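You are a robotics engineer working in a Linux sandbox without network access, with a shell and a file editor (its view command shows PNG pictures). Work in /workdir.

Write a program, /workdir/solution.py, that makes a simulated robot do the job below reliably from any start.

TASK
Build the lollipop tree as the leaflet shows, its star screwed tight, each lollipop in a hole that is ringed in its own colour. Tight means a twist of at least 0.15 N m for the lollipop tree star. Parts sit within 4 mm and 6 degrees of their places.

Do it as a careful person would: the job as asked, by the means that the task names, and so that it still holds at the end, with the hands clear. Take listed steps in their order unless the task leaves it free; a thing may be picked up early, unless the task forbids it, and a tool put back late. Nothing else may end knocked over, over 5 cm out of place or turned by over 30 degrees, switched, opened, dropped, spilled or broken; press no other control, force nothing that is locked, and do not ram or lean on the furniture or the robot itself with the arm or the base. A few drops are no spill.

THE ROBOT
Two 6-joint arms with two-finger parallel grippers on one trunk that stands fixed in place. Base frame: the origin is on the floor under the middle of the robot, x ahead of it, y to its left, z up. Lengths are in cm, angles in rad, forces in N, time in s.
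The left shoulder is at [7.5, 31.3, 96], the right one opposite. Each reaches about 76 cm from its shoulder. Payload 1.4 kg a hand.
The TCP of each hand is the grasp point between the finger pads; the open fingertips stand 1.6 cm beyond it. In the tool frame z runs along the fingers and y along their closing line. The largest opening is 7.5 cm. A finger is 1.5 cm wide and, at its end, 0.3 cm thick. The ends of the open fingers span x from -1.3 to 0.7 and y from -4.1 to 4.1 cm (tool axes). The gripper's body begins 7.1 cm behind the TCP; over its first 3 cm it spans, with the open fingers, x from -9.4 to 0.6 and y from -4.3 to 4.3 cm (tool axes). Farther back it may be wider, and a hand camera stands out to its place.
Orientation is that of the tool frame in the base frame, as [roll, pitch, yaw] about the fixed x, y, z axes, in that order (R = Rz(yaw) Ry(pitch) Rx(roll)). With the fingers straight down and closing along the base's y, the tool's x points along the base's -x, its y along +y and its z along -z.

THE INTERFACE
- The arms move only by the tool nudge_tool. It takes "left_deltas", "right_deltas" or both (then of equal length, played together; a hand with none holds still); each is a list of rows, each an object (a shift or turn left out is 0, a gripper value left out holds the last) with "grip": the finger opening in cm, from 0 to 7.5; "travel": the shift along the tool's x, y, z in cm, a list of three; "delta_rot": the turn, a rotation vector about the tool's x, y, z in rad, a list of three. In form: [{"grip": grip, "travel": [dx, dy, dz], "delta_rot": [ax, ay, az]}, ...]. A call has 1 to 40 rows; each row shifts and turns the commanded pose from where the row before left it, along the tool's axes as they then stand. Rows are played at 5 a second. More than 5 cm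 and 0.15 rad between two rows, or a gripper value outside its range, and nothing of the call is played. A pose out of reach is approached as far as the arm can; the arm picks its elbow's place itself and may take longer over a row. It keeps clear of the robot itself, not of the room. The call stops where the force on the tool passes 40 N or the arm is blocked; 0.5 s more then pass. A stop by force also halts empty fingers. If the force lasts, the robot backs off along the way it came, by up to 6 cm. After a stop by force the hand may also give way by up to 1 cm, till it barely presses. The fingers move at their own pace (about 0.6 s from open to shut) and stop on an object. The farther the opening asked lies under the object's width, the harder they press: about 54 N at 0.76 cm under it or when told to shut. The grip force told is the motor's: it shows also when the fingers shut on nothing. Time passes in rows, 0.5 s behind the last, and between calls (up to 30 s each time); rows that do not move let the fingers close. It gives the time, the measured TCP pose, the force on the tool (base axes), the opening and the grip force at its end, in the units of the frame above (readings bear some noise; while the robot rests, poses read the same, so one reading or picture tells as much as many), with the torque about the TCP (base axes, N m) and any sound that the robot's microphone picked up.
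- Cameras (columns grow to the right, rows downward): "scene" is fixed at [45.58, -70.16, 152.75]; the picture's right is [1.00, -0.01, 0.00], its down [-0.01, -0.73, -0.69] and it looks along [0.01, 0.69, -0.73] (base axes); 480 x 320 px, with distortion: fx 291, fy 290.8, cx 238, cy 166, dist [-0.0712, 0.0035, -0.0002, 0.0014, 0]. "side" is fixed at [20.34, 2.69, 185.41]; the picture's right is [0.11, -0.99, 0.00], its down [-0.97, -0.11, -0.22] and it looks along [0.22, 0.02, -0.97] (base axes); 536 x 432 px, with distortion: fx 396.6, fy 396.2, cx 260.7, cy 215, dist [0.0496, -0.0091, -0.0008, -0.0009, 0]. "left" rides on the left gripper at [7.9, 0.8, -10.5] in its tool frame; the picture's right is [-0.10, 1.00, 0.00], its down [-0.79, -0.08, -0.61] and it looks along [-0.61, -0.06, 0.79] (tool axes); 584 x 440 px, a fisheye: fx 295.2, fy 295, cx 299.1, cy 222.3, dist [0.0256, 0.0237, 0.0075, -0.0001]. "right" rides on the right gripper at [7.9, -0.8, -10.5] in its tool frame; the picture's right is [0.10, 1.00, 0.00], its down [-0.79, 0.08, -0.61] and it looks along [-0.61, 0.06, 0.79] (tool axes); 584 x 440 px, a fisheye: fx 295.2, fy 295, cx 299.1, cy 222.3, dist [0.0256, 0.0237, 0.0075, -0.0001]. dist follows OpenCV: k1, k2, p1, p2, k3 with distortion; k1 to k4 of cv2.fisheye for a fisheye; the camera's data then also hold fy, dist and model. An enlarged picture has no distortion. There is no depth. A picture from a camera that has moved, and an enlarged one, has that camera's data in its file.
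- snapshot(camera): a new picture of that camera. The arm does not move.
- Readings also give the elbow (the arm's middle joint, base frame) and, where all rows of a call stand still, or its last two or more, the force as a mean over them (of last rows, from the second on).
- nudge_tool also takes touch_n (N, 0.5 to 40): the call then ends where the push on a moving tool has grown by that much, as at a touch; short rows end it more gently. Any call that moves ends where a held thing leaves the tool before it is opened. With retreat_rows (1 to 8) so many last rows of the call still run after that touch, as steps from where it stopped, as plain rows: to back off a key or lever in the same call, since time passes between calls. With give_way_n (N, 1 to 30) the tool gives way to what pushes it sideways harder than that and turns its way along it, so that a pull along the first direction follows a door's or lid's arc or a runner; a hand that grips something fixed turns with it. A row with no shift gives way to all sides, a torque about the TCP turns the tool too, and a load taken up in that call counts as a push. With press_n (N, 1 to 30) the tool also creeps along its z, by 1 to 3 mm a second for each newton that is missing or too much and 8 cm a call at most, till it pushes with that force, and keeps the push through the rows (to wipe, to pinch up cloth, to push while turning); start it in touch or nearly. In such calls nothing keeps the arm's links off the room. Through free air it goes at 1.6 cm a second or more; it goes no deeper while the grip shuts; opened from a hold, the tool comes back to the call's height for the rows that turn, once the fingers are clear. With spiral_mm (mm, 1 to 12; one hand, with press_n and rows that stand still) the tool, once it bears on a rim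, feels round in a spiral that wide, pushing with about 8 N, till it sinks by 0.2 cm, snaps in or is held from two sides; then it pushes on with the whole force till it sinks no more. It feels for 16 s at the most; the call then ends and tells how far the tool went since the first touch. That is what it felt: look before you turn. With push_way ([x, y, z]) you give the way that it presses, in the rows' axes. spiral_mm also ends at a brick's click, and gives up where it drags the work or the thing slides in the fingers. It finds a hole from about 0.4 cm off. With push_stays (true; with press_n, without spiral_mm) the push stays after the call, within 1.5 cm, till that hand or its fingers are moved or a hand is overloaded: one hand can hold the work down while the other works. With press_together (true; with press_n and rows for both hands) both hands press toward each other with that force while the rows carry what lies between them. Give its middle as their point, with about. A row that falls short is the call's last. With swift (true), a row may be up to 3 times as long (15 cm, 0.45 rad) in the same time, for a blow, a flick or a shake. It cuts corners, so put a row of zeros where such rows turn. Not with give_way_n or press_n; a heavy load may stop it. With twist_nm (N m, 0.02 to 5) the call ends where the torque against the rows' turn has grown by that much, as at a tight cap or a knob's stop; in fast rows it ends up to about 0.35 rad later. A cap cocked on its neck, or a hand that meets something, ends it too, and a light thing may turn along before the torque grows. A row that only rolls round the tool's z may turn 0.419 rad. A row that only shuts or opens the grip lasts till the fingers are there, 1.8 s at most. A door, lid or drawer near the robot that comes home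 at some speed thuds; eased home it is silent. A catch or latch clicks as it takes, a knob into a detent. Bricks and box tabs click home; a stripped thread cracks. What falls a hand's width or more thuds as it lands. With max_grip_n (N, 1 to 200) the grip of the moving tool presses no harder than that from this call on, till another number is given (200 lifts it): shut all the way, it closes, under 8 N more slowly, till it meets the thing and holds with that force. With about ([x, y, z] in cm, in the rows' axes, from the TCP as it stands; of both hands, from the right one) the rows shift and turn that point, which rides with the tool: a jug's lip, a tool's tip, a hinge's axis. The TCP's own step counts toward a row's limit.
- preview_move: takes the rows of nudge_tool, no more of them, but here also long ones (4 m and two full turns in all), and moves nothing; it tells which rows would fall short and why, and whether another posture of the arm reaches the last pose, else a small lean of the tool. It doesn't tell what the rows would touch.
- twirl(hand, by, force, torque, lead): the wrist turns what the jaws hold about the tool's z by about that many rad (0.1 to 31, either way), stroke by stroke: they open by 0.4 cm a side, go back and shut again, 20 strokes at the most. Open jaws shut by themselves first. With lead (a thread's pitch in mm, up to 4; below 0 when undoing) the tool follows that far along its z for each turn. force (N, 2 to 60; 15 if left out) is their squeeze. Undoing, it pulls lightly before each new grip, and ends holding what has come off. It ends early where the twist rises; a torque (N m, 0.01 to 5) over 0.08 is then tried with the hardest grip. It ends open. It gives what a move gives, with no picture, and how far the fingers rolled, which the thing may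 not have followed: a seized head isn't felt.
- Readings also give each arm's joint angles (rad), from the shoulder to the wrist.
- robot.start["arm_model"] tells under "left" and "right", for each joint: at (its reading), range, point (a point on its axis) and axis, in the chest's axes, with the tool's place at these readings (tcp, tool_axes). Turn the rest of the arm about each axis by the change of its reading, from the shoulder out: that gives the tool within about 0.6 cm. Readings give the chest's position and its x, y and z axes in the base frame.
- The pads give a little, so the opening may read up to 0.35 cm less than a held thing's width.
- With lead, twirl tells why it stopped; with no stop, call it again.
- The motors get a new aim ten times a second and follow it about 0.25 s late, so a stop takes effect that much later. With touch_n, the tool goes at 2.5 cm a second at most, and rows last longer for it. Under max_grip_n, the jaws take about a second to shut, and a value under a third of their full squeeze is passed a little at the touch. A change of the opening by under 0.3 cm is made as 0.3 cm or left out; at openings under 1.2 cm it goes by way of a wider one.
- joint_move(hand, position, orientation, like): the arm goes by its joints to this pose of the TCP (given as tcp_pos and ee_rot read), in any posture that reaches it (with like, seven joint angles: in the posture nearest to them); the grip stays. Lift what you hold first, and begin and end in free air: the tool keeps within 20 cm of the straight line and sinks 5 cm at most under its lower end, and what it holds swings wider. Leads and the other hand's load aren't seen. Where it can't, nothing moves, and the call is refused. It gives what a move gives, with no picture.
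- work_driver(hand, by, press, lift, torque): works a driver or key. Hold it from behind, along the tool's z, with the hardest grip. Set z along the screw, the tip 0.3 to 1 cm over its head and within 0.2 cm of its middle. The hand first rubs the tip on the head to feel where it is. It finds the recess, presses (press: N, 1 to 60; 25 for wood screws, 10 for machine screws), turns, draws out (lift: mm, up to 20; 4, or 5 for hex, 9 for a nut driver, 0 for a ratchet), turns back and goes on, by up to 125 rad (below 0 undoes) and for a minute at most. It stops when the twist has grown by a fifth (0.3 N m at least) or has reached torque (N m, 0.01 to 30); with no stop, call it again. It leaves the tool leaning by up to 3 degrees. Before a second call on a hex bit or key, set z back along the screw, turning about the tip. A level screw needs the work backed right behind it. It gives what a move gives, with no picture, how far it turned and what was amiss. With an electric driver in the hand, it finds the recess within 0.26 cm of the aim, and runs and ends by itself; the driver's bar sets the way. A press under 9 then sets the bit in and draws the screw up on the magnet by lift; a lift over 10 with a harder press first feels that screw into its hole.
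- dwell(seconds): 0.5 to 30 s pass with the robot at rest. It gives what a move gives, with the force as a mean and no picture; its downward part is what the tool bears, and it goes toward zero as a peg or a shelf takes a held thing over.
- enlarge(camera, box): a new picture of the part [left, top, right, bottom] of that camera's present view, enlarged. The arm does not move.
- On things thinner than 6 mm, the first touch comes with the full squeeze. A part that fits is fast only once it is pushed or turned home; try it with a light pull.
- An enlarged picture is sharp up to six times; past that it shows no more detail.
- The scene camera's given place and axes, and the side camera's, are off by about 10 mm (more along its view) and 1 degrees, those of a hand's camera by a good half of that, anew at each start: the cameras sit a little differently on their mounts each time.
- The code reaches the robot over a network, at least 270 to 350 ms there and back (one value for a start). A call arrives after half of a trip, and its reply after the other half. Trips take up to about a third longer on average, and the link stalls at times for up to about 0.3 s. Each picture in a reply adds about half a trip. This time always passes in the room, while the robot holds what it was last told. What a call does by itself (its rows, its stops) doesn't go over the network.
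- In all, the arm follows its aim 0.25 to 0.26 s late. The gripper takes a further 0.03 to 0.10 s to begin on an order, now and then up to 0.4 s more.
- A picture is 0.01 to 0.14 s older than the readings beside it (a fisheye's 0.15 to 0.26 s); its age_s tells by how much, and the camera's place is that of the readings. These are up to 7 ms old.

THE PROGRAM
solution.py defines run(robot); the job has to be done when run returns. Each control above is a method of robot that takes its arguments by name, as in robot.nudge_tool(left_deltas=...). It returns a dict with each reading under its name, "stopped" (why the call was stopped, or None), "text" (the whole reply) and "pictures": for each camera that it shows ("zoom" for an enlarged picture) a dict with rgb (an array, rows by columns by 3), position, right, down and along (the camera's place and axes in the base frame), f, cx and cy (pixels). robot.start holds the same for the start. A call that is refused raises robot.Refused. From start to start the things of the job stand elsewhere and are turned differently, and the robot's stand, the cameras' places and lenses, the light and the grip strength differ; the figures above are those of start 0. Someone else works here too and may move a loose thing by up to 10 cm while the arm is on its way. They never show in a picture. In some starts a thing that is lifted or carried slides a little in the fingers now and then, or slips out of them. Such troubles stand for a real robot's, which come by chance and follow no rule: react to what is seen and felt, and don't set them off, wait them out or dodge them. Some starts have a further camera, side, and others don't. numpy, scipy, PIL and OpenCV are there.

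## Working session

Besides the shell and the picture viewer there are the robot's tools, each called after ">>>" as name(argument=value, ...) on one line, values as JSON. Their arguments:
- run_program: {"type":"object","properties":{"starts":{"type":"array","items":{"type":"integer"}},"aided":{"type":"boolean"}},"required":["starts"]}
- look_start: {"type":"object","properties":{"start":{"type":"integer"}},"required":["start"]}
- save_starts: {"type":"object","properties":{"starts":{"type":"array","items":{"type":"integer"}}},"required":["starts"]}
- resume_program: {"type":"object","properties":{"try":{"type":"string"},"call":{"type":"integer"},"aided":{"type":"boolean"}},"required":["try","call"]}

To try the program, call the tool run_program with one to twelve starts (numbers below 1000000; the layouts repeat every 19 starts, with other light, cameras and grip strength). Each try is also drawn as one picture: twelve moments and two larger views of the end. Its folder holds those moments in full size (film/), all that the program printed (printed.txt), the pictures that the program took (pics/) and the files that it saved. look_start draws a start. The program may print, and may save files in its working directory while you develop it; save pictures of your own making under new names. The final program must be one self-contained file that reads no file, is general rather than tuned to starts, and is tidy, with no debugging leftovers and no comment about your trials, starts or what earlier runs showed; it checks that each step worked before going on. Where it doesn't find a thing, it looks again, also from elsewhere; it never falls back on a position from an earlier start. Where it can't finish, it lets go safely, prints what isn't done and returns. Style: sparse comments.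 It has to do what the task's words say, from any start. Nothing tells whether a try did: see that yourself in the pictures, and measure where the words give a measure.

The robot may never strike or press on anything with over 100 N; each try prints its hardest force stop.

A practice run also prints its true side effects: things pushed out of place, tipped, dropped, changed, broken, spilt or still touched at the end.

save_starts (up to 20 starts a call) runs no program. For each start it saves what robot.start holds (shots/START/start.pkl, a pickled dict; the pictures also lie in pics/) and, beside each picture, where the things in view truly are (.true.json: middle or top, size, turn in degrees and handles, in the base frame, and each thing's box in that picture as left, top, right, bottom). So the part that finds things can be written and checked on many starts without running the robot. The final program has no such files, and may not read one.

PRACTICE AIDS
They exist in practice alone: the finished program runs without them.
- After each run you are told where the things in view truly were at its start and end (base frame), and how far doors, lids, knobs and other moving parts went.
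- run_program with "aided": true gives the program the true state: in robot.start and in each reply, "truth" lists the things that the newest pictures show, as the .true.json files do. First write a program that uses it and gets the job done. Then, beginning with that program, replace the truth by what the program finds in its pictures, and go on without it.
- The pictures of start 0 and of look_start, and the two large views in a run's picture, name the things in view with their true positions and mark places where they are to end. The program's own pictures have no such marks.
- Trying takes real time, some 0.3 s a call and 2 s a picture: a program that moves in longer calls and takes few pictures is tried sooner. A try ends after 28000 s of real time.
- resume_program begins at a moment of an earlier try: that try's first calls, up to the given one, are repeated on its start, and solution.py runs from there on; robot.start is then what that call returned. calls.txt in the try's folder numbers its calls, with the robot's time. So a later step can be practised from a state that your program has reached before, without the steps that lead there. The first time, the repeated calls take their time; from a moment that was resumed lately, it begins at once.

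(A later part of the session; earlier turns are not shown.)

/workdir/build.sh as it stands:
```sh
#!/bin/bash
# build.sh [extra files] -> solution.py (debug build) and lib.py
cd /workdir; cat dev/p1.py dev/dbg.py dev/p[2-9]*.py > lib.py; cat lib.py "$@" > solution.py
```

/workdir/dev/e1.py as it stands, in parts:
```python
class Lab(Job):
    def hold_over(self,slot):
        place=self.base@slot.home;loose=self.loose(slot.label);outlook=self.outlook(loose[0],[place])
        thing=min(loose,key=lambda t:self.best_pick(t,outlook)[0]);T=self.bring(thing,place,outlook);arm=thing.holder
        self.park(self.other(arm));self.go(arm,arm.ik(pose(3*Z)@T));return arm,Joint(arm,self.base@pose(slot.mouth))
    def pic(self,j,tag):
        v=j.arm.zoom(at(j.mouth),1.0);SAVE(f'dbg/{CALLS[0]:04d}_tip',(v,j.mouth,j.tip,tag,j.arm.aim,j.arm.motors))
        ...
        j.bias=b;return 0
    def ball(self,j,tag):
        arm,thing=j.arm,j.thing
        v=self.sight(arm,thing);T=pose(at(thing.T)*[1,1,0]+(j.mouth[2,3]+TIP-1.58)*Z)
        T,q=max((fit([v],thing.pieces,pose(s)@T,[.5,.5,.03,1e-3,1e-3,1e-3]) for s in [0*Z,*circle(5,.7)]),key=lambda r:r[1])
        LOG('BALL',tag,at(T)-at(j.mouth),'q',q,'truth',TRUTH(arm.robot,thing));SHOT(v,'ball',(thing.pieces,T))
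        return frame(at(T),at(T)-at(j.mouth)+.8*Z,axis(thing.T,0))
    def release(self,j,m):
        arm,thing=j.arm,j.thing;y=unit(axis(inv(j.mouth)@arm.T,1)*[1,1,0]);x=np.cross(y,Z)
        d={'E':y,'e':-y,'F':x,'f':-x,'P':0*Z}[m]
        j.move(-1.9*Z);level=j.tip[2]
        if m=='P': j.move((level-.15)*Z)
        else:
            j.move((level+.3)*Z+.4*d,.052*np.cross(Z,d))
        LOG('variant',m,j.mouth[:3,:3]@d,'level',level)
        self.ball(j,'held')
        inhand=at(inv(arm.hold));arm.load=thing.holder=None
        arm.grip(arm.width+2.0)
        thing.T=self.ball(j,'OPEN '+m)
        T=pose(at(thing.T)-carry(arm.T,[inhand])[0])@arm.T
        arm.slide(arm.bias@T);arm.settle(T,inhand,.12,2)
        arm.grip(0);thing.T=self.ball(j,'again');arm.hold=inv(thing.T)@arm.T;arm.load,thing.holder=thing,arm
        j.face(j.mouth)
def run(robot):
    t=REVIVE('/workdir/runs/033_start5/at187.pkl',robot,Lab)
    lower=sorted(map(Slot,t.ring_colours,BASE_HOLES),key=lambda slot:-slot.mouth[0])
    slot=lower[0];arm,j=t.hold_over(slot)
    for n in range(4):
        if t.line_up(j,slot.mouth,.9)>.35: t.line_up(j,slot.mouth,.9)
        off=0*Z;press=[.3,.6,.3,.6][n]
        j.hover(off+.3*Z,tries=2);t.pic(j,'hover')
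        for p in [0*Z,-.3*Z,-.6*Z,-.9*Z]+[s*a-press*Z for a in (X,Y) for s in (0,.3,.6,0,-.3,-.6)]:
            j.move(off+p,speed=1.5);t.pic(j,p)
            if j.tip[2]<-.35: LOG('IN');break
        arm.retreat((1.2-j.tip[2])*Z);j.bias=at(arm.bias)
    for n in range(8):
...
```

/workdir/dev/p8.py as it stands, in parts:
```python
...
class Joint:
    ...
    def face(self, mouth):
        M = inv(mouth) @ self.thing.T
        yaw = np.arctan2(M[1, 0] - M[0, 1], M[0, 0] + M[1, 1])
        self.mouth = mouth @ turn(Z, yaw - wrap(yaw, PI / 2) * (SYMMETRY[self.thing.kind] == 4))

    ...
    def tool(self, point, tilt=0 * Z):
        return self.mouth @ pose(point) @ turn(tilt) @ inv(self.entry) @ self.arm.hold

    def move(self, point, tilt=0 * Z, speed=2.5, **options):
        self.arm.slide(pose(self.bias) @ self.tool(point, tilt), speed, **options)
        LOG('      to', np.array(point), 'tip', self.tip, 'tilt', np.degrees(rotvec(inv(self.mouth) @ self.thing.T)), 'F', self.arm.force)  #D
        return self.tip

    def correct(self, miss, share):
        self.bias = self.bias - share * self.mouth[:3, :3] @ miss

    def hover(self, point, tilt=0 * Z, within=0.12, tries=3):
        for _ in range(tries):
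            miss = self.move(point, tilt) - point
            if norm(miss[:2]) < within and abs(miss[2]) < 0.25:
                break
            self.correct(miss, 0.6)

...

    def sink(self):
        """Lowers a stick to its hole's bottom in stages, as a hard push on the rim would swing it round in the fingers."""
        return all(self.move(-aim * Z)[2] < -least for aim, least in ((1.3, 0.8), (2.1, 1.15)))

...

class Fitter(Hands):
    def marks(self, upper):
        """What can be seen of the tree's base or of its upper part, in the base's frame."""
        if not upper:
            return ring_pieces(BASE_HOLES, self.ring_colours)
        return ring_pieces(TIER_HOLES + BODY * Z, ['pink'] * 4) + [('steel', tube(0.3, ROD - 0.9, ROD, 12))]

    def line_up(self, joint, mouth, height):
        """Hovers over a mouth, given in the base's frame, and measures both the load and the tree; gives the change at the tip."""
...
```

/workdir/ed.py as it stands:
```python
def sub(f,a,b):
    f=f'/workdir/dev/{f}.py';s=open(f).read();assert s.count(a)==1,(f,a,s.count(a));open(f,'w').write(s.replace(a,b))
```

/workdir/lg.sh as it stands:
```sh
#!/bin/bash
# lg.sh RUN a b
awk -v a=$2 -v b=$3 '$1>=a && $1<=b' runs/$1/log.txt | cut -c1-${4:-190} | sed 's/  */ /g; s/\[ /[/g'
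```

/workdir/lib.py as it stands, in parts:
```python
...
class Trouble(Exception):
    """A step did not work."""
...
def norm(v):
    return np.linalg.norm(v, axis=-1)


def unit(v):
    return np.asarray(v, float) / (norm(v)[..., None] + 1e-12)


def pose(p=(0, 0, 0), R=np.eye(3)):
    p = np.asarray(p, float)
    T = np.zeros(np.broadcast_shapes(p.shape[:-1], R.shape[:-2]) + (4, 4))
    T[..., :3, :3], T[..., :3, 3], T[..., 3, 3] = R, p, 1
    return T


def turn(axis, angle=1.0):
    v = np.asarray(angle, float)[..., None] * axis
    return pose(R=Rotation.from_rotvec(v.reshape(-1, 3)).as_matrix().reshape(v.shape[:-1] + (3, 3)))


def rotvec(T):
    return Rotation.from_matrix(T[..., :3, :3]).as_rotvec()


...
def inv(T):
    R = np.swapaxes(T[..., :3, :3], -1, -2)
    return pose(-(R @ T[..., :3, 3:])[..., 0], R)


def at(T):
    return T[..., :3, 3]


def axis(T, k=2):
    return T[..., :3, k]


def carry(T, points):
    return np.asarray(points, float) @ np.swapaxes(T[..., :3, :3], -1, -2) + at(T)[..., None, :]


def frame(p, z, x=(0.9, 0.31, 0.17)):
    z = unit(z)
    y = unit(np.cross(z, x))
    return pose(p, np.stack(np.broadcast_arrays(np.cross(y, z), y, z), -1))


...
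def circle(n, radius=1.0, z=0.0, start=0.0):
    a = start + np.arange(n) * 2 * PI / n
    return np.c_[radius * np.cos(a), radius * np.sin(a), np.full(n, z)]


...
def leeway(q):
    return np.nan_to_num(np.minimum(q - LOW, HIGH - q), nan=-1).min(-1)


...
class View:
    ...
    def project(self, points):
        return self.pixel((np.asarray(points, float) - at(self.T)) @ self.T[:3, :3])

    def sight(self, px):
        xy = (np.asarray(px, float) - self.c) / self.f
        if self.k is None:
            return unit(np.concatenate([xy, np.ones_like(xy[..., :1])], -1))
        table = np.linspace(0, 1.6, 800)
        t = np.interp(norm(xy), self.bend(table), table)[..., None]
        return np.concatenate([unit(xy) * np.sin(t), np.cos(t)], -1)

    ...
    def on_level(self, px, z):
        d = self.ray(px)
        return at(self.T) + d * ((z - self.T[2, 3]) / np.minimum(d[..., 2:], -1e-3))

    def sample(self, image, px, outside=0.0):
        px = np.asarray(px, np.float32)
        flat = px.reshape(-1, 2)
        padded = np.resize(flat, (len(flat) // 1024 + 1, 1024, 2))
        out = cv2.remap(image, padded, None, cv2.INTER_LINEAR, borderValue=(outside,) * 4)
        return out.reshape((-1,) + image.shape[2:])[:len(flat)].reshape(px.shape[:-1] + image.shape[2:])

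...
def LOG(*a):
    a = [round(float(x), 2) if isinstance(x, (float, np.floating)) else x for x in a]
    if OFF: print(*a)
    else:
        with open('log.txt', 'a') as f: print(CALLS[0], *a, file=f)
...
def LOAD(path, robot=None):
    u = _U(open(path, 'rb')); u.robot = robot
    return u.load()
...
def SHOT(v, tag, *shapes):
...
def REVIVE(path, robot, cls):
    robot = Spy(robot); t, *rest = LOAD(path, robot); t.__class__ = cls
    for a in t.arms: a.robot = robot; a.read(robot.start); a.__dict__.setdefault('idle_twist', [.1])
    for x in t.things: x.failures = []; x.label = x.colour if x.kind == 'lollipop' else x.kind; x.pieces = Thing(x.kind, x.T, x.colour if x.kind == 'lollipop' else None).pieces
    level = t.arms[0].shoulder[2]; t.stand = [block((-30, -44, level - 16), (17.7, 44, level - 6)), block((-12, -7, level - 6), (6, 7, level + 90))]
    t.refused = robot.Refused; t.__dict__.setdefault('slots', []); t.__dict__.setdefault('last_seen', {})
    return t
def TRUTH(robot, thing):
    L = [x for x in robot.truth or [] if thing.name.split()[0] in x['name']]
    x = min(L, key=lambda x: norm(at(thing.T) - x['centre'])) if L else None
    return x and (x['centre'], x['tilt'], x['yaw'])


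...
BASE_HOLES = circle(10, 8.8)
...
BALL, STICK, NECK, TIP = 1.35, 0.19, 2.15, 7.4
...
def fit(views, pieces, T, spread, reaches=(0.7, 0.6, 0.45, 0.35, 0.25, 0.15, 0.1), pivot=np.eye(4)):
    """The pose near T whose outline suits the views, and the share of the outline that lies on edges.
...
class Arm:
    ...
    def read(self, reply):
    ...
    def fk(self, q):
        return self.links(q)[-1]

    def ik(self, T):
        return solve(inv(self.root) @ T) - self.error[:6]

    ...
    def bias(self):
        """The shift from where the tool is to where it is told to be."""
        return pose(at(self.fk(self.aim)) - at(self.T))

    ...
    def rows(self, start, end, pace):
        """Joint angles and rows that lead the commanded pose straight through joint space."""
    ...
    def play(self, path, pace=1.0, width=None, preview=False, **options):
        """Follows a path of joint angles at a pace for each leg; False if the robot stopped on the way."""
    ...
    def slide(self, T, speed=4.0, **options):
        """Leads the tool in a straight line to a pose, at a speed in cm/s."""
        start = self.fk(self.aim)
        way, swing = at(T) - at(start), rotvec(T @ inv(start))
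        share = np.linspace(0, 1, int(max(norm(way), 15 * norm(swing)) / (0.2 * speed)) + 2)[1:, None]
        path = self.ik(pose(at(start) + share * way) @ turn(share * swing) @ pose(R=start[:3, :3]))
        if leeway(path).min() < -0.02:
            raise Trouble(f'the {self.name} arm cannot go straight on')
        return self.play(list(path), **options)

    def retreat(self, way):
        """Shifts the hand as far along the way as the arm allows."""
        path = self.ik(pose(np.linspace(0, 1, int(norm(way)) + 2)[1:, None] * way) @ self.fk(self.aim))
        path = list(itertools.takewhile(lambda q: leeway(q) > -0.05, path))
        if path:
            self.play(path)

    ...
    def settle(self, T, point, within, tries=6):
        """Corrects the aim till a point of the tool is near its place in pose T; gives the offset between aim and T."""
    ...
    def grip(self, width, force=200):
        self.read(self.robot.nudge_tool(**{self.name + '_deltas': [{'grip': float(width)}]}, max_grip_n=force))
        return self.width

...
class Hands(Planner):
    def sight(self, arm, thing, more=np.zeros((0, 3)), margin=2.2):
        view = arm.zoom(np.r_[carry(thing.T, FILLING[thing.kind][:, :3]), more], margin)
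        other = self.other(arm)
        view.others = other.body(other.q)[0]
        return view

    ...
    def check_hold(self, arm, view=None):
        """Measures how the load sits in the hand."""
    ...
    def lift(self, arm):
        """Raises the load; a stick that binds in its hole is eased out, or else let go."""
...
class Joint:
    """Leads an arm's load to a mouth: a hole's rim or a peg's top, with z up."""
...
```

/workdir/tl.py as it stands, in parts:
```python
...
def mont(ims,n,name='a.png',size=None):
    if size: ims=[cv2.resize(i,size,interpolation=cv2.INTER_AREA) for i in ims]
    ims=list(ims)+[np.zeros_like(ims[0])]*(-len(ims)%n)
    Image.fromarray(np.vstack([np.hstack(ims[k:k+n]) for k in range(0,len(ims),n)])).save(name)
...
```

>>> resume_program(try="033_start5", call=187, aided=true)

```text
start 5: the program crashed; ended at 489 s after 144 calls; force stops 0; side effects: none; picture: runs/037_start5/film.png
truly, at the start (base frame, cm): lollipop tree trunk middle [65.4, 37.8, 75.5], turned -87.0 degrees; lollipop tree upper tier middle [32.7, 43.0, 76.4], turned 37.0 degrees; lollipop tree bead middle [33.0, -11.0, 76.2], turned -90.0 degrees; red ball lollipop middle [51.4, 43.4, 79.3], turned -90.0 degrees; orange ball lollipop middle [47.0, -32.6, 76.2], turned -90.0 degrees; green ball lollipop middle [31.0, -31.3, 76.2], turned -1.0 degrees; blue ball lollipop middle [37.1, 30.9, 76.2], turned 76.0 degrees; purple ball lollipop middle [52.2, -31.6, 76.2], turned 85.0 degrees; red ball lollipop middle [63.8, 26.7, 75.3], turned 144.0 degrees; orange ball lollipop middle [44.4, 31.4, 79.3], turned -90.0 degrees; green ball lollipop middle [39.6, -31.6, 76.2], turned 136.0 degrees; blue ball lollipop middle [45.8,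 43.5, 76.2], turned -140.0 degrees; purple ball lollipop middle [57.5, 25.7, 75.3], turned 98.0 degrees; pink ball lollipop middle [44.6, -11.5, 79.3], turned -90.0 degrees; pink ball lollipop middle [47.8, 48.9, 75.3], turned 169.0 degrees; pink ball lollipop middle [51.4, -11.4, 79.3], turned -90.0 degrees
truly, at the end (base frame, cm): lollipop tree trunk middle [43.6, 7.0, 83.6], turned -92.0 degrees; lollipop tree upper tier middle [43.6, 7.0, 86.5], turned -2.0 degrees; lollipop tree bead middle [33.0, -11.0, 76.2], turned -90.0 degrees; red ball lollipop middle [52.0, 6.4, 80.0], turned -159.0 degrees; orange ball lollipop middle [47.0, -32.6, 76.2], turned -90.0 degrees; green ball lollipop middle [31.0, -31.3, 76.2], turned -1.0 degrees; blue ball lollipop middle [37.1, 30.9, 76.2], turned 76.0 degrees; purple ball lollipop middle [52.2, -31.6, 76.2], turned 85.0 degrees; red ball lollipop middle [63.8, 26.7, 75.3], turned 145.0 degrees; orange ball lollipop middle [44.4, 31.3, 79.3], turned -90.0 degrees; green ball lollipop middle [39.6, -31.6, 76.2], turned 136.0 degrees; blue ball lollipop middle [45.8, 43.5, 76.2], turned -140.0 degrees; purple ball lollipop middle [57.5, 25.7, 75.3], turned 98.0 degrees; pink ball lollipop middle [44.6, -11.5, 79.3], turned -90.0 degrees; pink ball lollipop middle [47.8, 48.9, 75.3], turned 169.0 degrees; pink ball lollipop middle [51.4, -11.4, 79.3], turned -90.0 degrees
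Traceback (most recent call last):
  File "solution.py", line 2393, in run
    t.release(j,m)
    ~~~~~~~~~^^^^^
  File "solution.py", line 2362, in release
    j.move(-1.9*Z);level=j.tip[2]
    ~~~~~~^^^^^^^^
  File "solution.py", line 1958, in move
    self.arm.slide(pose(self.bias) @ self.tool(point, tilt), speed, **options)
    ~~~~~~~~~~~~~~^^^^^^^^^^^^^^^^^^^^^^^^^^^^^^^^^^^^^^^^^^^^^^^^^^^^^^^^^^^^
  File "solution.py", line 1078, in slide
    return self.play(list(path), **options)
           ~~~~~~~~~^^^^^^^^^^^^^^^^^^^^^^^
  File "solution.py", line 1065, in play
    raise Lost(self.load)
<run_path>.Lost: the red lollipop got lost
```

```bash
cd /workdir; export OMP_NUM_THREADS=1 OPENBLAS_NUM_THREADS=1; ./lg.sh 037_start5 14 200 | cut -c1-140 | grep -v "spot\|evidence"; cat > t9.py <<'E'
exec(open('tl.py').read())
r=sys.argv[1];a,b=map(int,sys.argv[2].split('-'));I=[]
for f in sorted(glob.glob(f'runs/{r}/dbg/*_tip.pkl')):
    k=int(f.split('/')[-1][:4])
    if not a<=k<=b: continue
    v,M,tip,tag,aim,mot=LOAD(f);n=200;g=np.linspace(-1,1,n)
    P=carry(M,np.stack([*np.meshgrid(g,-g),np.zeros((n,n))],-1));im=v.sample(v.rgb,v.project(P)).copy()
    c=lambda p:(int((p[0]+1)*100),int((1-p[1])*100))
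    t=carry(inv(M),[v.on_level(v.project(carry(M,[tip]))[0],M[2,3])])[0]
    cv2.circle(im,c(t),19,(0,255,0),1);cv2.circle(im,c([0,0]),26,(0,255,255),1)
    cv2.putText(im,f'{k} {tag}',(2,12),0,.4,(255,255,0),1);cv2.putText(im,f'{tip}',(2,195),0,.4,(255,255,0),1);I.append(im)
mont(I,8)
E
python t9.py 037_start5 0-200
```

```text
16 to [0.1 0.08 0.9 ] tip [0.12 -0.15 0.4 ] tilt [-0.29 0.09 0.3 ] F [11.1 -1.2 -0.7]
18 hold red lollipop [-0.13 0.1 0.92] [-0.09 -0.62 -0.78] moved [0.05 0.05 0.02] 3.0 q 0.52
18 tree [0.45 0.09 0.2 ] [-0.21 -0.09 0.11] q 0.64
19 to [0.14 0.11 0.9 ] tip [0.33 -0.14 0.75] tilt [-0. -0.46 0.01] F [4.8 0.3 -0.9]
20 hold red lollipop [-0.15 0.1 0.94] [-0.09 -0.63 -0.77] moved [-0.02 -0. 0.03] 0.52 q 0.49
20 tree [0.42 0. 0.17] [-0.18 -0.06 0.1 ] q 0.63
21 to [0. 0. 0.3] tip [0.21 -0.32 -0. ] tilt [-0.11 -0.14 0.05] F [-10.6 1.2 -0.4]
22 to [0. 0. 0.3] tip [0.29 -0.02 0.32] tilt [0.26 -0.24 0.04] F [-8.7 1.7 -0.6]
24 to [0. 0. 0.] tip [0.15 -0.07 0.03] tilt [0.08 -0.21 -0.07] F [1. -0.9 1.1]
26 to [0. 0. -0.3] tip [0.15 -0.05 -0.01] tilt [0.08 -0.21 -0.07] F [1.9 -0.9 2.2]
28 to [0. 0. -0.6] tip [0.22 -0.06 -0.02] tilt [0.06 -0.42 -0.02] F [4.7 -0.3 2.9]
30 to [0. 0. -0.9] tip [0.22 -0.08 -0.05] tilt [-0.01 -0.46 0.03] F [-0.9 0.2 2.6]
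32 to [0. 0. -0.3] tip [0.23 -0.06 0.05] tilt [-0.01 -0.47 0.05] F [5.6 -1.2 -1. ]
34 to [0.3 0. -0.3] tip [0.28 0.04 0.05] tilt [0.11 -0.51 0.08] F [5.1 -1.6 0.5]
36 to [0.6 0. -0.3] tip [0.43 0.07 0.05] tilt [0.11 -0.54 0.19] F [-0.8 0.2 -1.5]
38 to [0. 0. -0.3] tip [0.33 0.11 0.04] tilt [0.31 -0.54 -0. ] F [2.6 -1.4 1.3]
40 to [-0.3 0. -0.3] tip [0.23 0.09 0.06] tilt [0.16 -0.93 -0.06] F [3.7 -0.7 0.4]
42 to [-0.6 0. -0.3] tip [-0.13 0.08 -0.03] tilt [0.2 -0.92 -0.12] F [2.8 -0.8 1. ]
44 to [0. 0. -0.3] tip [-0.1 0.09 -0.13] tilt [0.08 -0.54 0.06] F [9.3 -1.1 0.2]
46 to [0. 0.3 -0.3] tip [-0.11 0.09 -0.2 ] tilt [-0.33 -0.43 0.05] F [-5.4 1.2 0.2]
48 to [0. 0.6 -0.3] tip [-0.1 0.14 -0.26] tilt [-0.66 -0.33 0.05] F [-4.4 1.3 -0.6]
50 to [0. 0. -0.3] tip [-0.08 0.03 -0.73] tilt [-0.34 -0.33 0.09] F [7.5 -0.9 -1.2]
51 IN
53 to [0.13 0.11 0.9 ] tip [0.13 0.38 1.51] tilt [0.38 -0.53 0.08] F [-13.2 2.1 -0.7]
54 hold red lollipop [-0.16 0.11 0.95] [-0.09 -0.62 -0.78] moved [-0.01 0. 0. ] 0.18 q 0.57
54 tree [0.46 0.03 0.16] [-0.18 -0.06 0.07] q 0.62
55 to [0. 0. 0.3] tip [0.1 0.01 0.59] tilt [-0.2 -0.49 0.02] F [3.6 -0.6 1.1]
56 to [0. 0. 0.3] tip [0.06 -0.14 0.23] tilt [-0.49 -0.42 0.02] F [2.6 -1.1 -0.2]
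58 to [0. 0. 0.] tip [0.09 -0.02 0.25] tilt [-0.26 -0.48 0.04] F [-0.8 1. -0.3]
60 to [0. 0. -0.3] tip [0.11 0.09 0.1 ] tilt [-0.06 -0.52 -0.01] F [0.5 0.2 0.1]
62 to [0. 0. -0.6] tip [0.13 0.17 0.02] tilt [0.13 -0.56 0.05] F [0. 0.9 0.3]
64 to [0. 0. -0.9] tip [0.13 0.18 -0.02] tilt [0.11 -0.56 0.05] F [1.8 -0.2 2.2]
66 to [0. 0. -0.6] tip [0.13 0.17 0.03] tilt [0.12 -0.56 0.05] F [-2. -0.1 0. ]
68 to [0.3 0. -0.6] tip [0.2 0.13 -0.03] tilt [-0.08 -0.5 0.25] F [-8.1 1.7 1.3]
70 to [0.6 0. -0.6] tip [0.21 0.13 -0.02] tilt [-0.16 -0.36 0.33] F [-2.9 1.7 1.2]
72 to [0. 0. -0.6] tip [0.17 0.16 -0.02] tilt [0.05 -0.36 0.08] F [4.3 -0.6 1.4]
74 to [-0.3 0. -0.6] tip [-0.05 0.09 -0.15] tilt [0.03 -0.37 -0.04] F [-0.5 -0.5 0.3]
76 to [-0.6 0. -0.6] tip [-0.25 0.12 -0.19] tilt [0.07 -0.41 -0.22] F [-0.5 -0.6 0.1]
78 to [0. 0. -0.6] tip [-0.05 0.09 -0.3 ] tilt [-0.08 -0.45 0.03] F [1.3 1.1 0.8]
80 to [0. 0.3 -0.6] tip [-0.03 0.1 -0.13] tilt [-0.36 -0.39 0.03] F [-0.1 0.5 -0.8]
82 to [0. 0.6 -0.6] tip [-0.02 0.14 -0.15] tilt [-0.85 -0.25 0.11] F [-5.7 1.4 -1. ]
84 to [0. 0. -0.6] tip [-0.05 0.01 -0.68] tilt [-0.47 -0.36 0.11] F [5.7 0.3 -1. ]
85 IN
87 to [0.14 0.11 0.9 ] tip [0.22 0.52 1.66] tilt [0.71 -0.63 0.02] F [-3.8 1.6 -0.6]
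88 hold red lollipop [-0.18 0.06 0.93] [-0.14 -0.66 -0.74] moved [-0.02 -0.05 -0.02] 4.42 q 0.6
88 tree [0.44 0.01 0.15] [-0.19 -0.06 0.06] q 0.62
89 to [0.07 0.06 0.9 ] tip [0.4 -0. 0.92] tilt [-0.31 0.35 -0.21] F [11.8 -1.8 -0.8]
90 hold red lollipop [-0.2 0.07 0.97] [-0.1 -0.63 -0.77] moved [-0.01 0.01 0.04] 3.56 q 0.54
90 tree [0.43 0.14 0.16] [-0.21 -0.07 0.14] q 0.63
91 to [0. 0. 0.3] tip [0.26 0.11 0.97] tilt [0.1 -0.44 0.03] F [-10.5 1.2 -1.1]
92 to [0. 0. 0.3] tip [0.21 -0.02 0.51] tilt [-0.23 -0.34 -0.08] F [1.5 0.2 1.1]
94 to [0. 0. 0.] tip [0.11 0.06 0.18] tilt [-0.12 -0.31 -0.22] F [0. 0.6 -0.4]
96 to [0. 0. -0.3] tip [0.08 0.06 -0.1 ] tilt [-0.12 -0.35 -0.22] F [3.7 -1.3 1.4]
98 to [0. 0. -0.6] tip [-0.01 0.04 -0.31] tilt [-0.11 -0.35 -0.13] F [10.9 -1.3 -1. ]
100 to [0. 0. -0.9] tip [0.01 0.1 -0.74] tilt [-0.1 -0.36 -0.1 ] F [1.4 -0.7 0.6]
101 IN
103 to [0.12 0.1 0.9 ] tip [0.03 -0.03 0.88] tilt [-0.4 -0.25 -0.19] F [-2.5 0.2 -0.2]
104 hold red lollipop [-0.19 0.09 1. ] [-0.16 -0.68 -0.72] moved [0. 0.03 0.03] 5.33 q 0.53
104 tree [0.46 0.04 0.18] [-0.2 -0.07 0.08] q 0.62
105 to [0.05 0.04 0.9 ] tip [-0.01 -0.13 0.64] tilt [-0.54 0.14 0.03] F [4. -1.6 -0.1]
106 hold red lollipop [-0.22 0.04 0.97] [-0.11 -0.64 -0.76] moved [-0.02 -0.05 -0.03] 4.47 q 0.57
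106 tree [0.42 0.12 0.16] [-0.23 -0.08 0.1 ] q 0.64
107 to [0. 0. 0.3] tip [-0.22 0.22 0.64] tilt [0.29 -0.51 0.17] F [2.9 -0.3 -0.2]
108 to [0. 0. 0.3] tip [-0.04 0.01 0.24] tilt [0.04 -0.44 0.09] F [10.1 -0.9 -0.4]
110 to [0. 0. 0.] tip [-0.02 0.02 -0.07] tilt [0.1 -0.45 0.09] F [2.2 -0.3 0.2]
112 to [0. 0. -0.3] tip [-0.03 -0.05 -0.44] tilt [0.04 -0.43 0.09] F [1.4 0.9 0.3]
113 IN
115 to [0.11 0.09 0.9 ] tip [0.1 0.17 1.29] tilt [0.23 -0.41 0.04] F [-12.8 1.7 -0.9]
116 hold red lollipop [-0.2 0.07 0.99] [-0.11 -0.64 -0.76] moved [0.01 0.03 0.02] 0.43 q 0.54
116 tree [0.37 0.03 0.15] [-0.21 -0.07 0.07] q 0.62
117 to [0. 0. 0.3] tip [0.03 -0.13 0.36] tilt [-0.42 -0.45 -0.11] F [-0.7 0.3 -0.1]
118 to [0. 0. 0.3] tip [0.06 -0.01 0.48] tilt [-0.2 -0.49 -0.13] F [-4.5 0.6 -0.9]
119 to [-0. -0. -0.45] tip [0.07 0.15 0.05] tilt [0.22 -0.51 -0.12] F [4. 0. 1.9]
120 scan [-0.07 -0.05 -0.19]
121 scan [-0.06 -0.03 -0.28]
122 to [-0. -0. -1.3] tip [-0.08 -0.03 -0.85] tilt [-0.15 0.28 0.29] F [6.4 0. -0.1]
123 to [-0. -0. -2.1] tip [-0.08 -0. -1.59] tilt [-0.12 0.28 0.31] F [-2. 1.1 1.3]
124 to [-0. -0. -1.9] tip [-0.09 -0.03 -1.58] tilt [-0.14 0.29 0.29] F [-7.8 1.1 -0.4]
125 to [-0. -0. -1.73] tip [-0.08 -0.01 -1.53] tilt [-0.13 0.29 0.29] F [-4.8 0.8 -0.8]
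125 variant P [0. 0. 0.] level -1.58
126 BALL held [0.19 -0.05 5.82] q 0.56 truth ([52.3, 7.0, 80.0], 1, -177.0)
128 BALL OPEN P [-0.5 -0.24 5.82] q 0.44 truth ([52.0, 6.9, 80.0], 5, -177.0)
133 BALL again [-0.28 -0.87 5.82] q 0.35 truth ([52.0, 6.9, 80.4], 5, -176.0)
134 to [-0. -0. -1.9] tip [-0.07 0.02 -1.69] tilt [0.14 0.58 -0.13] F [-5.6 0.3 -0.9]
135 to [-0.39 0.09 -1.39] tip [-0.18 0.12 -1.13] tilt [-0.5 -2.74 -0.08] F [4.3 -0.8 0.9]
135 variant E [0.17 0.99 -0. ] level -1.69
136 BALL held [0.56 0.45 5.82] q 0.66 truth ([52.2, 7.6, 80.8], 9, -176.0)
138 BALL OPEN E [-0.57 -0.37 5.82] q 0.46 truth ([51.9, 6.6, 80.0], 9, -158.0)
143 BALL again [-0.88 -0.76 5.82] q 0.37 truth ([52.0, 6.5, 80.0], 9, -159.0)
```

View /workdir/a.png

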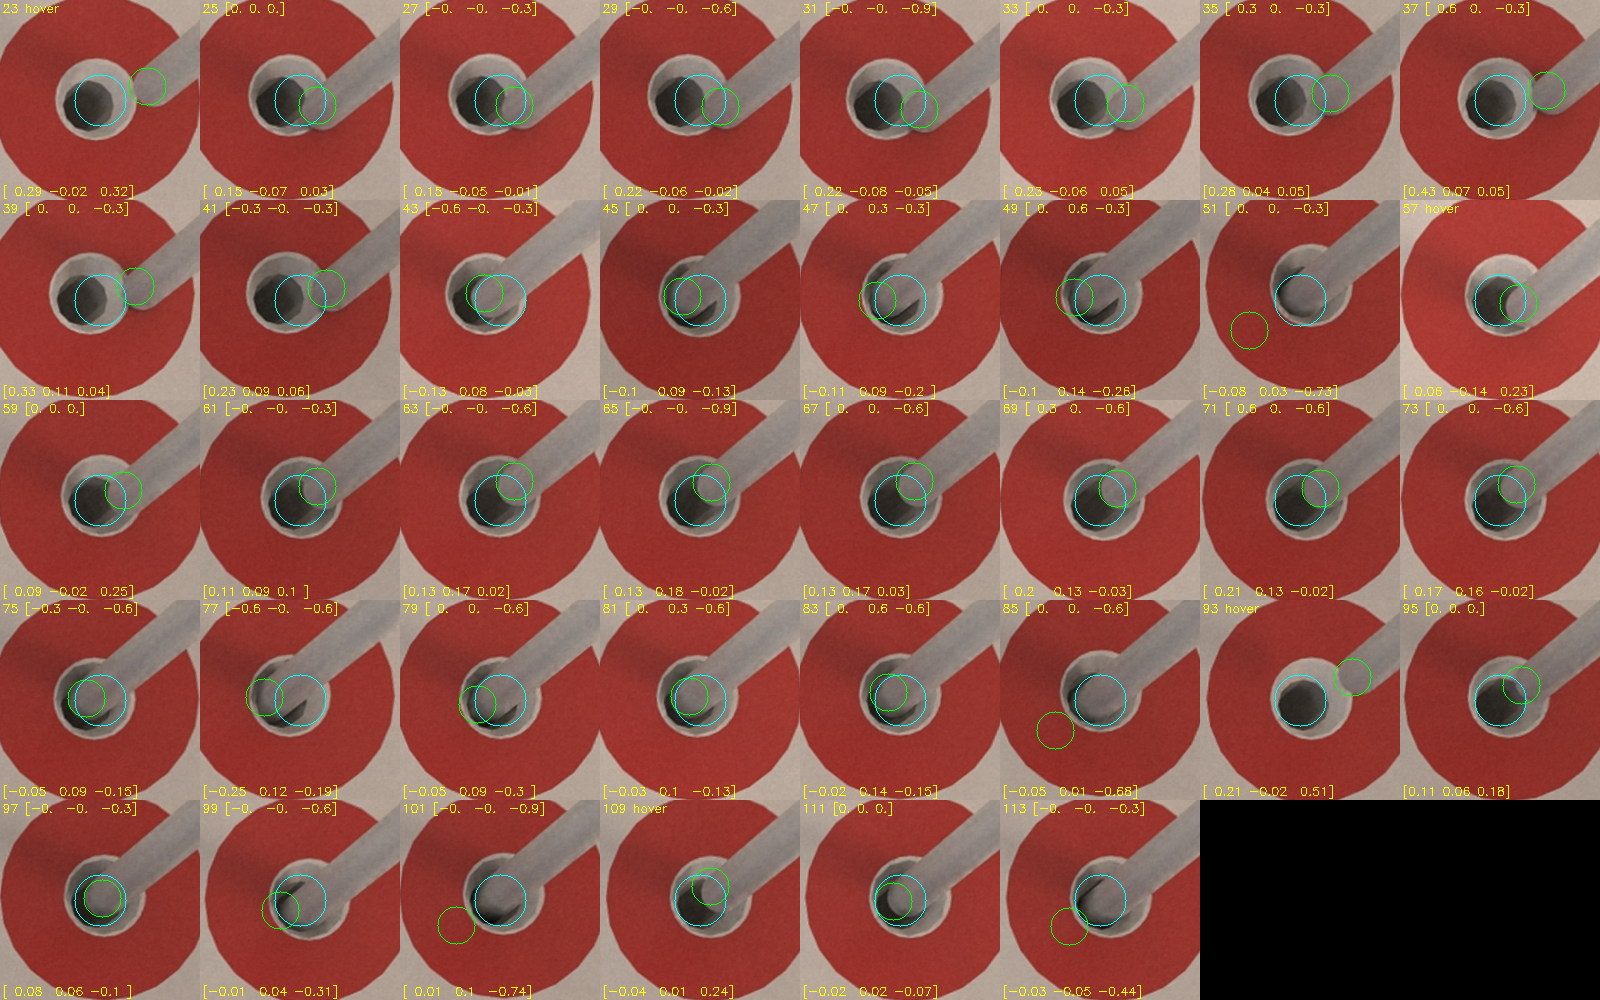

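```bash
cd /workdir && export OMP_NUM_THREADS=1 OPENBLAS_NUM_THREADS=1
python - <<'E'
from ed import sub
import re
s=open('dev/p8.py').read()
a=s.index('    def sink(self):');b=s.index('class Fitter')
s=s[:a]+'''    def feel_in(self, random):
        """Sets a stick's tip down lightly and drags it across the hole till it drops in."""
        self.hover(0.3 * Z, tries=2)
        tip = self.move(-0.45 * Z, speed=1.5)
        for k in range(6):
            if tip[2] < -0.4:
                return True
            self.correct(Z * (tip[2] > 0.1), 0.2)
            way = unit((random.normal(0, 0.02 + 0.03 * k, 3) - tip) * [1, 1, 0])
            drag = [0.6 * way - 0.3 * Z] * (tip[2] > -0.15)
            tip = self.trace([-0.3 * Z, *drag, *circle(5, 0.2) - np.linspace(0.5, 1.0, 5)[:, None] * Z, -1.1 * Z])
        return tip[2] < -0.4

    def sink(self, side, lean=0.052, push=0.35):
        """Lowers a stick to its hole's bottom, leaning it lightly on the rim, as a loose one would topple much farther."""
        tilt, push = lean * np.cross(Z, side), push * side
        for sway in 0, 0.3:
            stir = push + circle(4, sway) - 2.3 * Z
            if self.trace([-1.4 * Z, *stir, push - 1.8 * Z], tilt)[2] < -1.3:
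                return True
        return False


'''+s[b:]
open('dev/p8.py','w').write(s)
sub('p8','''    def correct(self, miss, share):''','''    def trace(self, points, tilt=0 * Z):
        self.arm.slide([pose(self.bias) @ self.tool(point, tilt) for point in points], 1.5)
        LOG('      trace', np.array(points[-1]), 'tip', self.tip, 'tilt', np.degrees(rotvec(inv(self.mouth) @ self.thing.T)), 'F', self.arm.force)  #D
        return self.tip

    def correct(self, miss, share):''')
sub('p3','''        """Leads the tool in a straight line to a pose, at a speed in cm/s."""
        start = self.fk(self.aim)
        way, swing = at(T) - at(start), rotvec(T @ inv(start))
        share = np.linspace(0, 1, int(max(norm(way), 15 * norm(swing)) / (0.2 * speed)) + 2)[1:, None]
        path = self.ik(pose(at(start) + share * way) @ turn(share * swing) @ pose(R=start[:3, :3]))
        if leeway(path).min() < -0.02:
            raise Trouble(f'the {self.name} arm cannot go straight on')
        return self.play(list(path), **options)
''','''        """Leads the tool in straight lines to one pose or through several, at a speed in cm/s."""
        path = []
        for start, end in itertools.pairwise([self.fk(self.aim), *np.reshape(T, (-1, 4, 4))]):
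            way, swing = at(end) - at(start), rotvec(end @ inv(start))
            share = np.linspace(0, 1, int(max(norm(way), 15 * norm(swing)) / (0.2 * speed)) + 2)[1:, None]
            path += list(self.ik(pose(at(start) + share * way) @ turn(share * swing) @ pose(R=start[:3, :3])))
        if leeway(np.array(path)).min() < -0.02:
            raise Trouble(f'the {self.name} arm cannot go straight on')
        return self.play(path, **options)
''')
E
python --version
python - <<'E'
s=open('/workdir/dev/e1.py').read()
a=s.index('    def pic(');
s=s[:a]+'''    def ball(self,j,tag):
        arm,thing=j.arm,j.thing
        v=self.sight(arm,thing);T=pose(at(thing.T)*[1,1,0]+(j.mouth[2,3]+TIP-1.58)*Z)
        T,q=max((fit([v],thing.pieces,pose(s)@T,[.5,.5,.03,1e-3,1e-3,1e-3]) for s in [0*Z,*circle(5,.7)]),key=lambda r:r[1])
        LOG('BALL',tag,at(T)-at(j.mouth),'q',q,'truth',TRUTH(arm.robot,thing));SHOT(v,'ball',(thing.pieces,T),([],j.mouth)) if 0 else SHOT(v,'ball',(thing.pieces,T))
        return frame(at(T),at(T)-at(j.mouth)+.9*Z,axis(thing.T,0))
    def cycle(self,j,slot,m):
        arm,thing=j.arm,j.thing;c=arm.robot.clock
        for n in range(3):
            if self.line_up(j,slot.mouth,.9)>.35: self.line_up(j,slot.mouth,.9)
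            ok=j.feel_in(self.random)
            LOG('ENTER',ok,arm.robot.clock-c)
            y=axis(inv(j.mouth)@arm.T,1);y=unit(y*[1,1,0])*np.sign(y[2]);x=np.cross(y,Z)
            d={'E':y,'e':-y,'F':x,'f':-x,'P':0*Z}[m]
            if ok and j.sink(d): break
            arm.retreat((1.2-j.tip[2])*Z);j.bias=at(arm.bias)
        else: return
        LOG('variant',m,j.mouth[:3,:3]@d,'belief',at(thing.T)-at(j.mouth))
        self.ball(j,'held')
        inhand=at(inv(arm.hold));arm.load=thing.holder=None
        arm.grip(arm.width+2.0)
        thing.T=self.ball(j,'OPEN '+m)
        T=pose(at(thing.T)-carry(arm.T,[inhand])[0])@arm.T
        arm.slide(arm.bias@T);arm.settle(T,inhand,.12,2)
        arm.grip(0);arm.hold=inv(thing.T)@arm.T;arm.load,thing.holder=thing,arm
        self.lift(arm);self.check_hold(arm)
        j.face(j.mouth);j.bias=at(arm.bias)*[1,1,0]
def run(robot):
    t=REVIVE('/workdir/runs/033_start5/at187.pkl',robot,Lab)
    lower=sorted(map(Slot,t.ring_colours,BASE_HOLES),key=lambda slot:-slot.mouth[0])
    slot=lower[0];arm,j=t.hold_over(slot)
    for m in 'EeEeFfEePEeFf':
        t.cycle(j,slot,m)
'''
open('/workdir/dev/e1.py','w').write(s)
E
./build.sh dev/e1.py
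```

```text
Python 3.13.15
```

>>> resume_program(try="033_start5", call=187, aided=true)

```text
start 5: the program crashed; ended at 354 s after 21 calls; force stops 0; side effects: wk lolly is still touched; picture: runs/038_start5/film.png
truly, at the start (base frame, cm): lollipop tree trunk middle [65.4, 37.8, 75.5], turned -87.0 degrees; lollipop tree upper tier middle [32.7, 43.0, 76.4], turned 37.0 degrees; lollipop tree bead middle [33.0, -11.0, 76.2], turned -90.0 degrees; red ball lollipop middle [51.4, 43.4, 79.3], turned -90.0 degrees; orange ball lollipop middle [47.0, -32.6, 76.2], turned -90.0 degrees; green ball lollipop middle [31.0, -31.3, 76.2], turned -1.0 degrees; blue ball lollipop middle [37.1, 30.9, 76.2], turned 76.0 degrees; purple ball lollipop middle [52.2, -31.6, 76.2], turned 85.0 degrees; red ball lollipop middle [63.8, 26.7, 75.3], turned 144.0 degrees; orange ball lollipop middle [44.4, 31.4, 79.3], turned -90.0 degrees; green ball lollipop middle [39.6, -31.6, 76.2], turned 136.0 degrees; blue ball lollipop middle [45.8, 43.5, 76.2], turned -140.0 degrees; purple ball lollipop middle [57.5, 25.7, 75.3], turned 98.0 degrees; pink ball lollipop middle [44.6, -11.5, 79.3], turned -90.0 degrees; pink ball lollipop middle [47.8, 48.9, 75.3], turned 169.0 degrees; pink ball lollipop middle [51.4, -11.4, 79.3], turned -90.0 degrees
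truly, at the end (base frame, cm): lollipop tree trunk middle [43.5, 7.0, 83.6], turned -90.0 degrees; lollipop tree upper tier middle [43.5, 7.0, 86.5], turned 0.0 degrees; lollipop tree bead middle [33.0, -11.0, 76.2], turned -90.0 degrees; red ball lollipop middle [52.2, 6.8, 81.6], turned -177.0 degrees; orange ball lollipop middle [47.0, -32.6, 76.2], turned -90.0 degrees; green ball lollipop middle [31.0, -31.3, 76.2], turned -1.0 degrees; blue ball lollipop middle [37.1, 30.9, 76.2], turned 76.0 degrees; purple ball lollipop middle [52.2, -31.6, 76.2], turned 85.0 degrees; red ball lollipop middle [63.8, 26.7, 75.3], turned 145.0 degrees; orange ball lollipop middle [44.4, 31.4, 79.3], turned -90.0 degrees; green ball lollipop middle [39.6, -31.6, 76.2], turned 136.0 degrees; blue ball lollipop middle [45.8, 43.5, 76.2], turned -140.0 degrees; purple ball lollipop middle [57.5, 25.7, 75.3], turned 98.0 degrees; pink ball lollipop middle [44.6, -11.5, 79.3], turned -90.0 degrees; pink ball lollipop middle [47.8, 48.9, 75.3], turned 169.0 degrees; pink ball lollipop middle [51.4, -11.4, 79.3], turned -90.0 degrees
Traceback (most recent call last):
  File "solution.py", line 2387, in run
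    t.cycle(j,slot,m)
    ~~~~~~~^^^^^^^^^^
  File "solution.py", line 2365, in cycle
    ok=j.feel_in(self.random)
  File "solution.py", line 2017, in feel_in
    drag = [0.6 * way - 0.3 * Z] * (tip[2] > -0.15)
           ~~~~~~~~~~~~~~~~~~~~~~^~~~~~~~~~~~~~~~~~
TypeError: can't multiply sequence by non-int of type 'numpy.bool'
```

```bash
cd /workdir && export OMP_NUM_THREADS=1 OPENBLAS_NUM_THREADS=1; python - <<'E'
from ed import sub
sub('p8',"drag = [0.6 * way - 0.3 * Z] * (tip[2] > -0.15)","drag = [0.6 * way - 0.3 * Z] if tip[2] > -0.15 else []")
E
./build.sh dev/e1.py; cat > t10.py <<'E'
exec(open('tl.py').read())
v,M,tip,tag,aim,mot=LOAD('runs/037_start5/dbg/0023_tip.pkl');arm=v.arm
class R:
    def nudge_tool(s,**k): s.n=len(k[arm.name+'_deltas']);print('rows',s.n)
arm.robot=R();arm.read=lambda r:None
def play(path,**o): print('rows',sum(len(arm.rows(a,b,1)) for a,b in zip([arm.aim,*path],path)));return True
arm.play=play
j=Joint(arm,M);j.feel_in(np.random.default_rng(0));j.sink(X)
E
python t10.py | tail -22
```

```text
rows 1
      to [0.  0.  0.3] tip [ 0.29 -0.02  0.32] tilt [ 0.26 -0.24  0.  ] F [-8.7  1.7 -0.6]
rows 1
      to [0.  0.  0.3] tip [ 0.29 -0.02  0.32] tilt [ 0.26 -0.24  0.  ] F [-8.7  1.7 -0.6]
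rows 4
      to [-0.   -0.   -0.45] tip [ 0.29 -0.02  0.32] tilt [ 0.26 -0.24  0.  ] F [-8.7  1.7 -0.6]
rows 14
      trace [-0.  -0.  -1.1] tip [ 0.29 -0.02  0.32] tilt [ 0.26 -0.24  0.  ] F [-8.7  1.7 -0.6]
rows 15
      trace [-0.  -0.  -1.1] tip [ 0.29 -0.02  0.32] tilt [ 0.26 -0.24  0.  ] F [-8.7  1.7 -0.6]
rows 15
      trace [-0.  -0.  -1.1] tip [ 0.29 -0.02  0.32] tilt [ 0.26 -0.24  0.  ] F [-8.7  1.7 -0.6]
rows 16
      trace [-0.  -0.  -1.1] tip [ 0.29 -0.02  0.32] tilt [ 0.26 -0.24  0.  ] F [-8.7  1.7 -0.6]
rows 16
      trace [-0.  -0.  -1.1] tip [ 0.29 -0.02  0.32] tilt [ 0.26 -0.24  0.  ] F [-8.7  1.7 -0.6]
rows 17
      trace [-0.  -0.  -1.1] tip [ 0.29 -0.02  0.32] tilt [ 0.26 -0.24  0.  ] F [-8.7  1.7 -0.6]
rows 19
      trace [ 0.35  0.   -1.8 ] tip [ 0.29 -0.02  0.32] tilt [ 0.26 -0.24  0.  ] F [-8.7  1.7 -0.6]
rows 22
      trace [ 0.35  0.   -1.8 ] tip [ 0.29 -0.02  0.32] tilt [ 0.26 -0.24  0.  ] F [-8.7  1.7 -0.6]
```

>>> resume_program(try="033_start5", call=187, aided=true)

```text
start 5: the program crashed; ended at 502 s after 115 calls; force stops 0; side effects: wk lolly is still touched; picture: runs/039_start5/film.png
truly, at the start (base frame, cm): lollipop tree trunk middle [65.4, 37.8, 75.5], turned -87.0 degrees; lollipop tree upper tier middle [32.7, 43.0, 76.4], turned 37.0 degrees; lollipop tree bead middle [33.0, -11.0, 76.2], turned -90.0 degrees; red ball lollipop middle [51.4, 43.4, 79.3], turned -90.0 degrees; orange ball lollipop middle [47.0, -32.6, 76.2], turned -90.0 degrees; green ball lollipop middle [31.0, -31.3, 76.2], turned -1.0 degrees; blue ball lollipop middle [37.1, 30.9, 76.2], turned 76.0 degrees; purple ball lollipop middle [52.2, -31.6, 76.2], turned 85.0 degrees; red ball lollipop middle [63.8, 26.7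, 75.3], turned 144.0 degrees; orange ball lollipop middle [44.4, 31.4, 79.3], turned -90.0 degrees; green ball lollipop middle [39.6, -31.6, 76.2], turned 136.0 degrees; blue ball lollipop middle [45.8, 43.5, 76.2], turned -140.0 degrees; purple ball lollipop middle [57.5, 25.7, 75.3], turned 98.0 degrees; pink ball lollipop middle [44.6, -11.5, 79.3], turned -90.0 degrees; pink ball lollipop middle [47.8, 48.9, 75.3], turned 169.0 degrees; pink ball lollipop middle [51.4, -11.4, 79.3], turned -90.0 degrees
truly, at the end (base frame, cm): lollipop tree trunk middle [43.5, 7.0, 83.6], turned -90.0 degrees; lollipop tree upper tier middle [43.5, 6.9, 86.5], turned 0.0 degrees; lollipop tree bead middle [33.0, -11.0, 76.2], turned -90.0 degrees; red ball lollipop middle [52.3, 7.0, 80.3], turned 180.0 degrees; orange ball lollipop middle [47.0, -32.6, 76.2], turned -90.0 degrees; green ball lollipop middle [31.0, -31.3, 76.2], turned -1.0 degrees; blue ball lollipop middle [37.1, 30.9, 76.2], turned 76.0 degrees; purple ball lollipop middle [52.2, -31.6, 76.2], turned 85.0 degrees; red ball lollipop middle [63.8, 26.7, 75.3], turned 145.0 degrees; orange ball lollipop middle [44.4, 31.4, 79.3], turned -90.0 degrees; green ball lollipop middle [39.6, -31.6, 76.2], turned 136.0 degrees; blue ball lollipop middle [45.8, 43.5, 76.2], turned -140.0 degrees; purple ball lollipop middle [57.5, 25.7, 75.3], turned 98.0 degrees; pink ball lollipop middle [44.6, -11.5, 79.3], turned -90.0 degrees; pink ball lollipop middle [47.8, 48.9, 75.3], turned 169.0 degrees; pink ball lollipop middle [51.4, -11.4, 79.3], turned -90.0 degrees
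Traceback (most recent call last):
  File "solution.py", line 2387, in run
    t.cycle(j,slot,m)
    ~~~~~~~^^^^^^^^^^
  File "solution.py", line 2369, in cycle
    if ok and j.sink(d): break
              ~~~~~~^^^
  File "solution.py", line 2026, in sink
    if self.trace([-1.4 * Z, *stir, push - 1.8 * Z], tilt)[2] < -1.3:
       ~~~~~~~~~~^^^^^^^^^^^^^^^^^^^^^^^^^^^^^^^^^^^^^^^^^
  File "solution.py", line 1964, in trace
    self.arm.slide([pose(self.bias) @ self.tool(point, tilt) for point in points], 1.5)
    ~~~~~~~~~~~~~~^^^^^^^^^^^^^^^^^^^^^^^^^^^^^^^^^^^^^^^^^^^^^^^^^^^^^^^^^^^^^^^^^^^^^
  File "solution.py", line 1078, in slide
    raise Trouble(f'the {self.name} arm cannot go straight on')
<run_path>.Trouble: the left arm cannot go straight on
```

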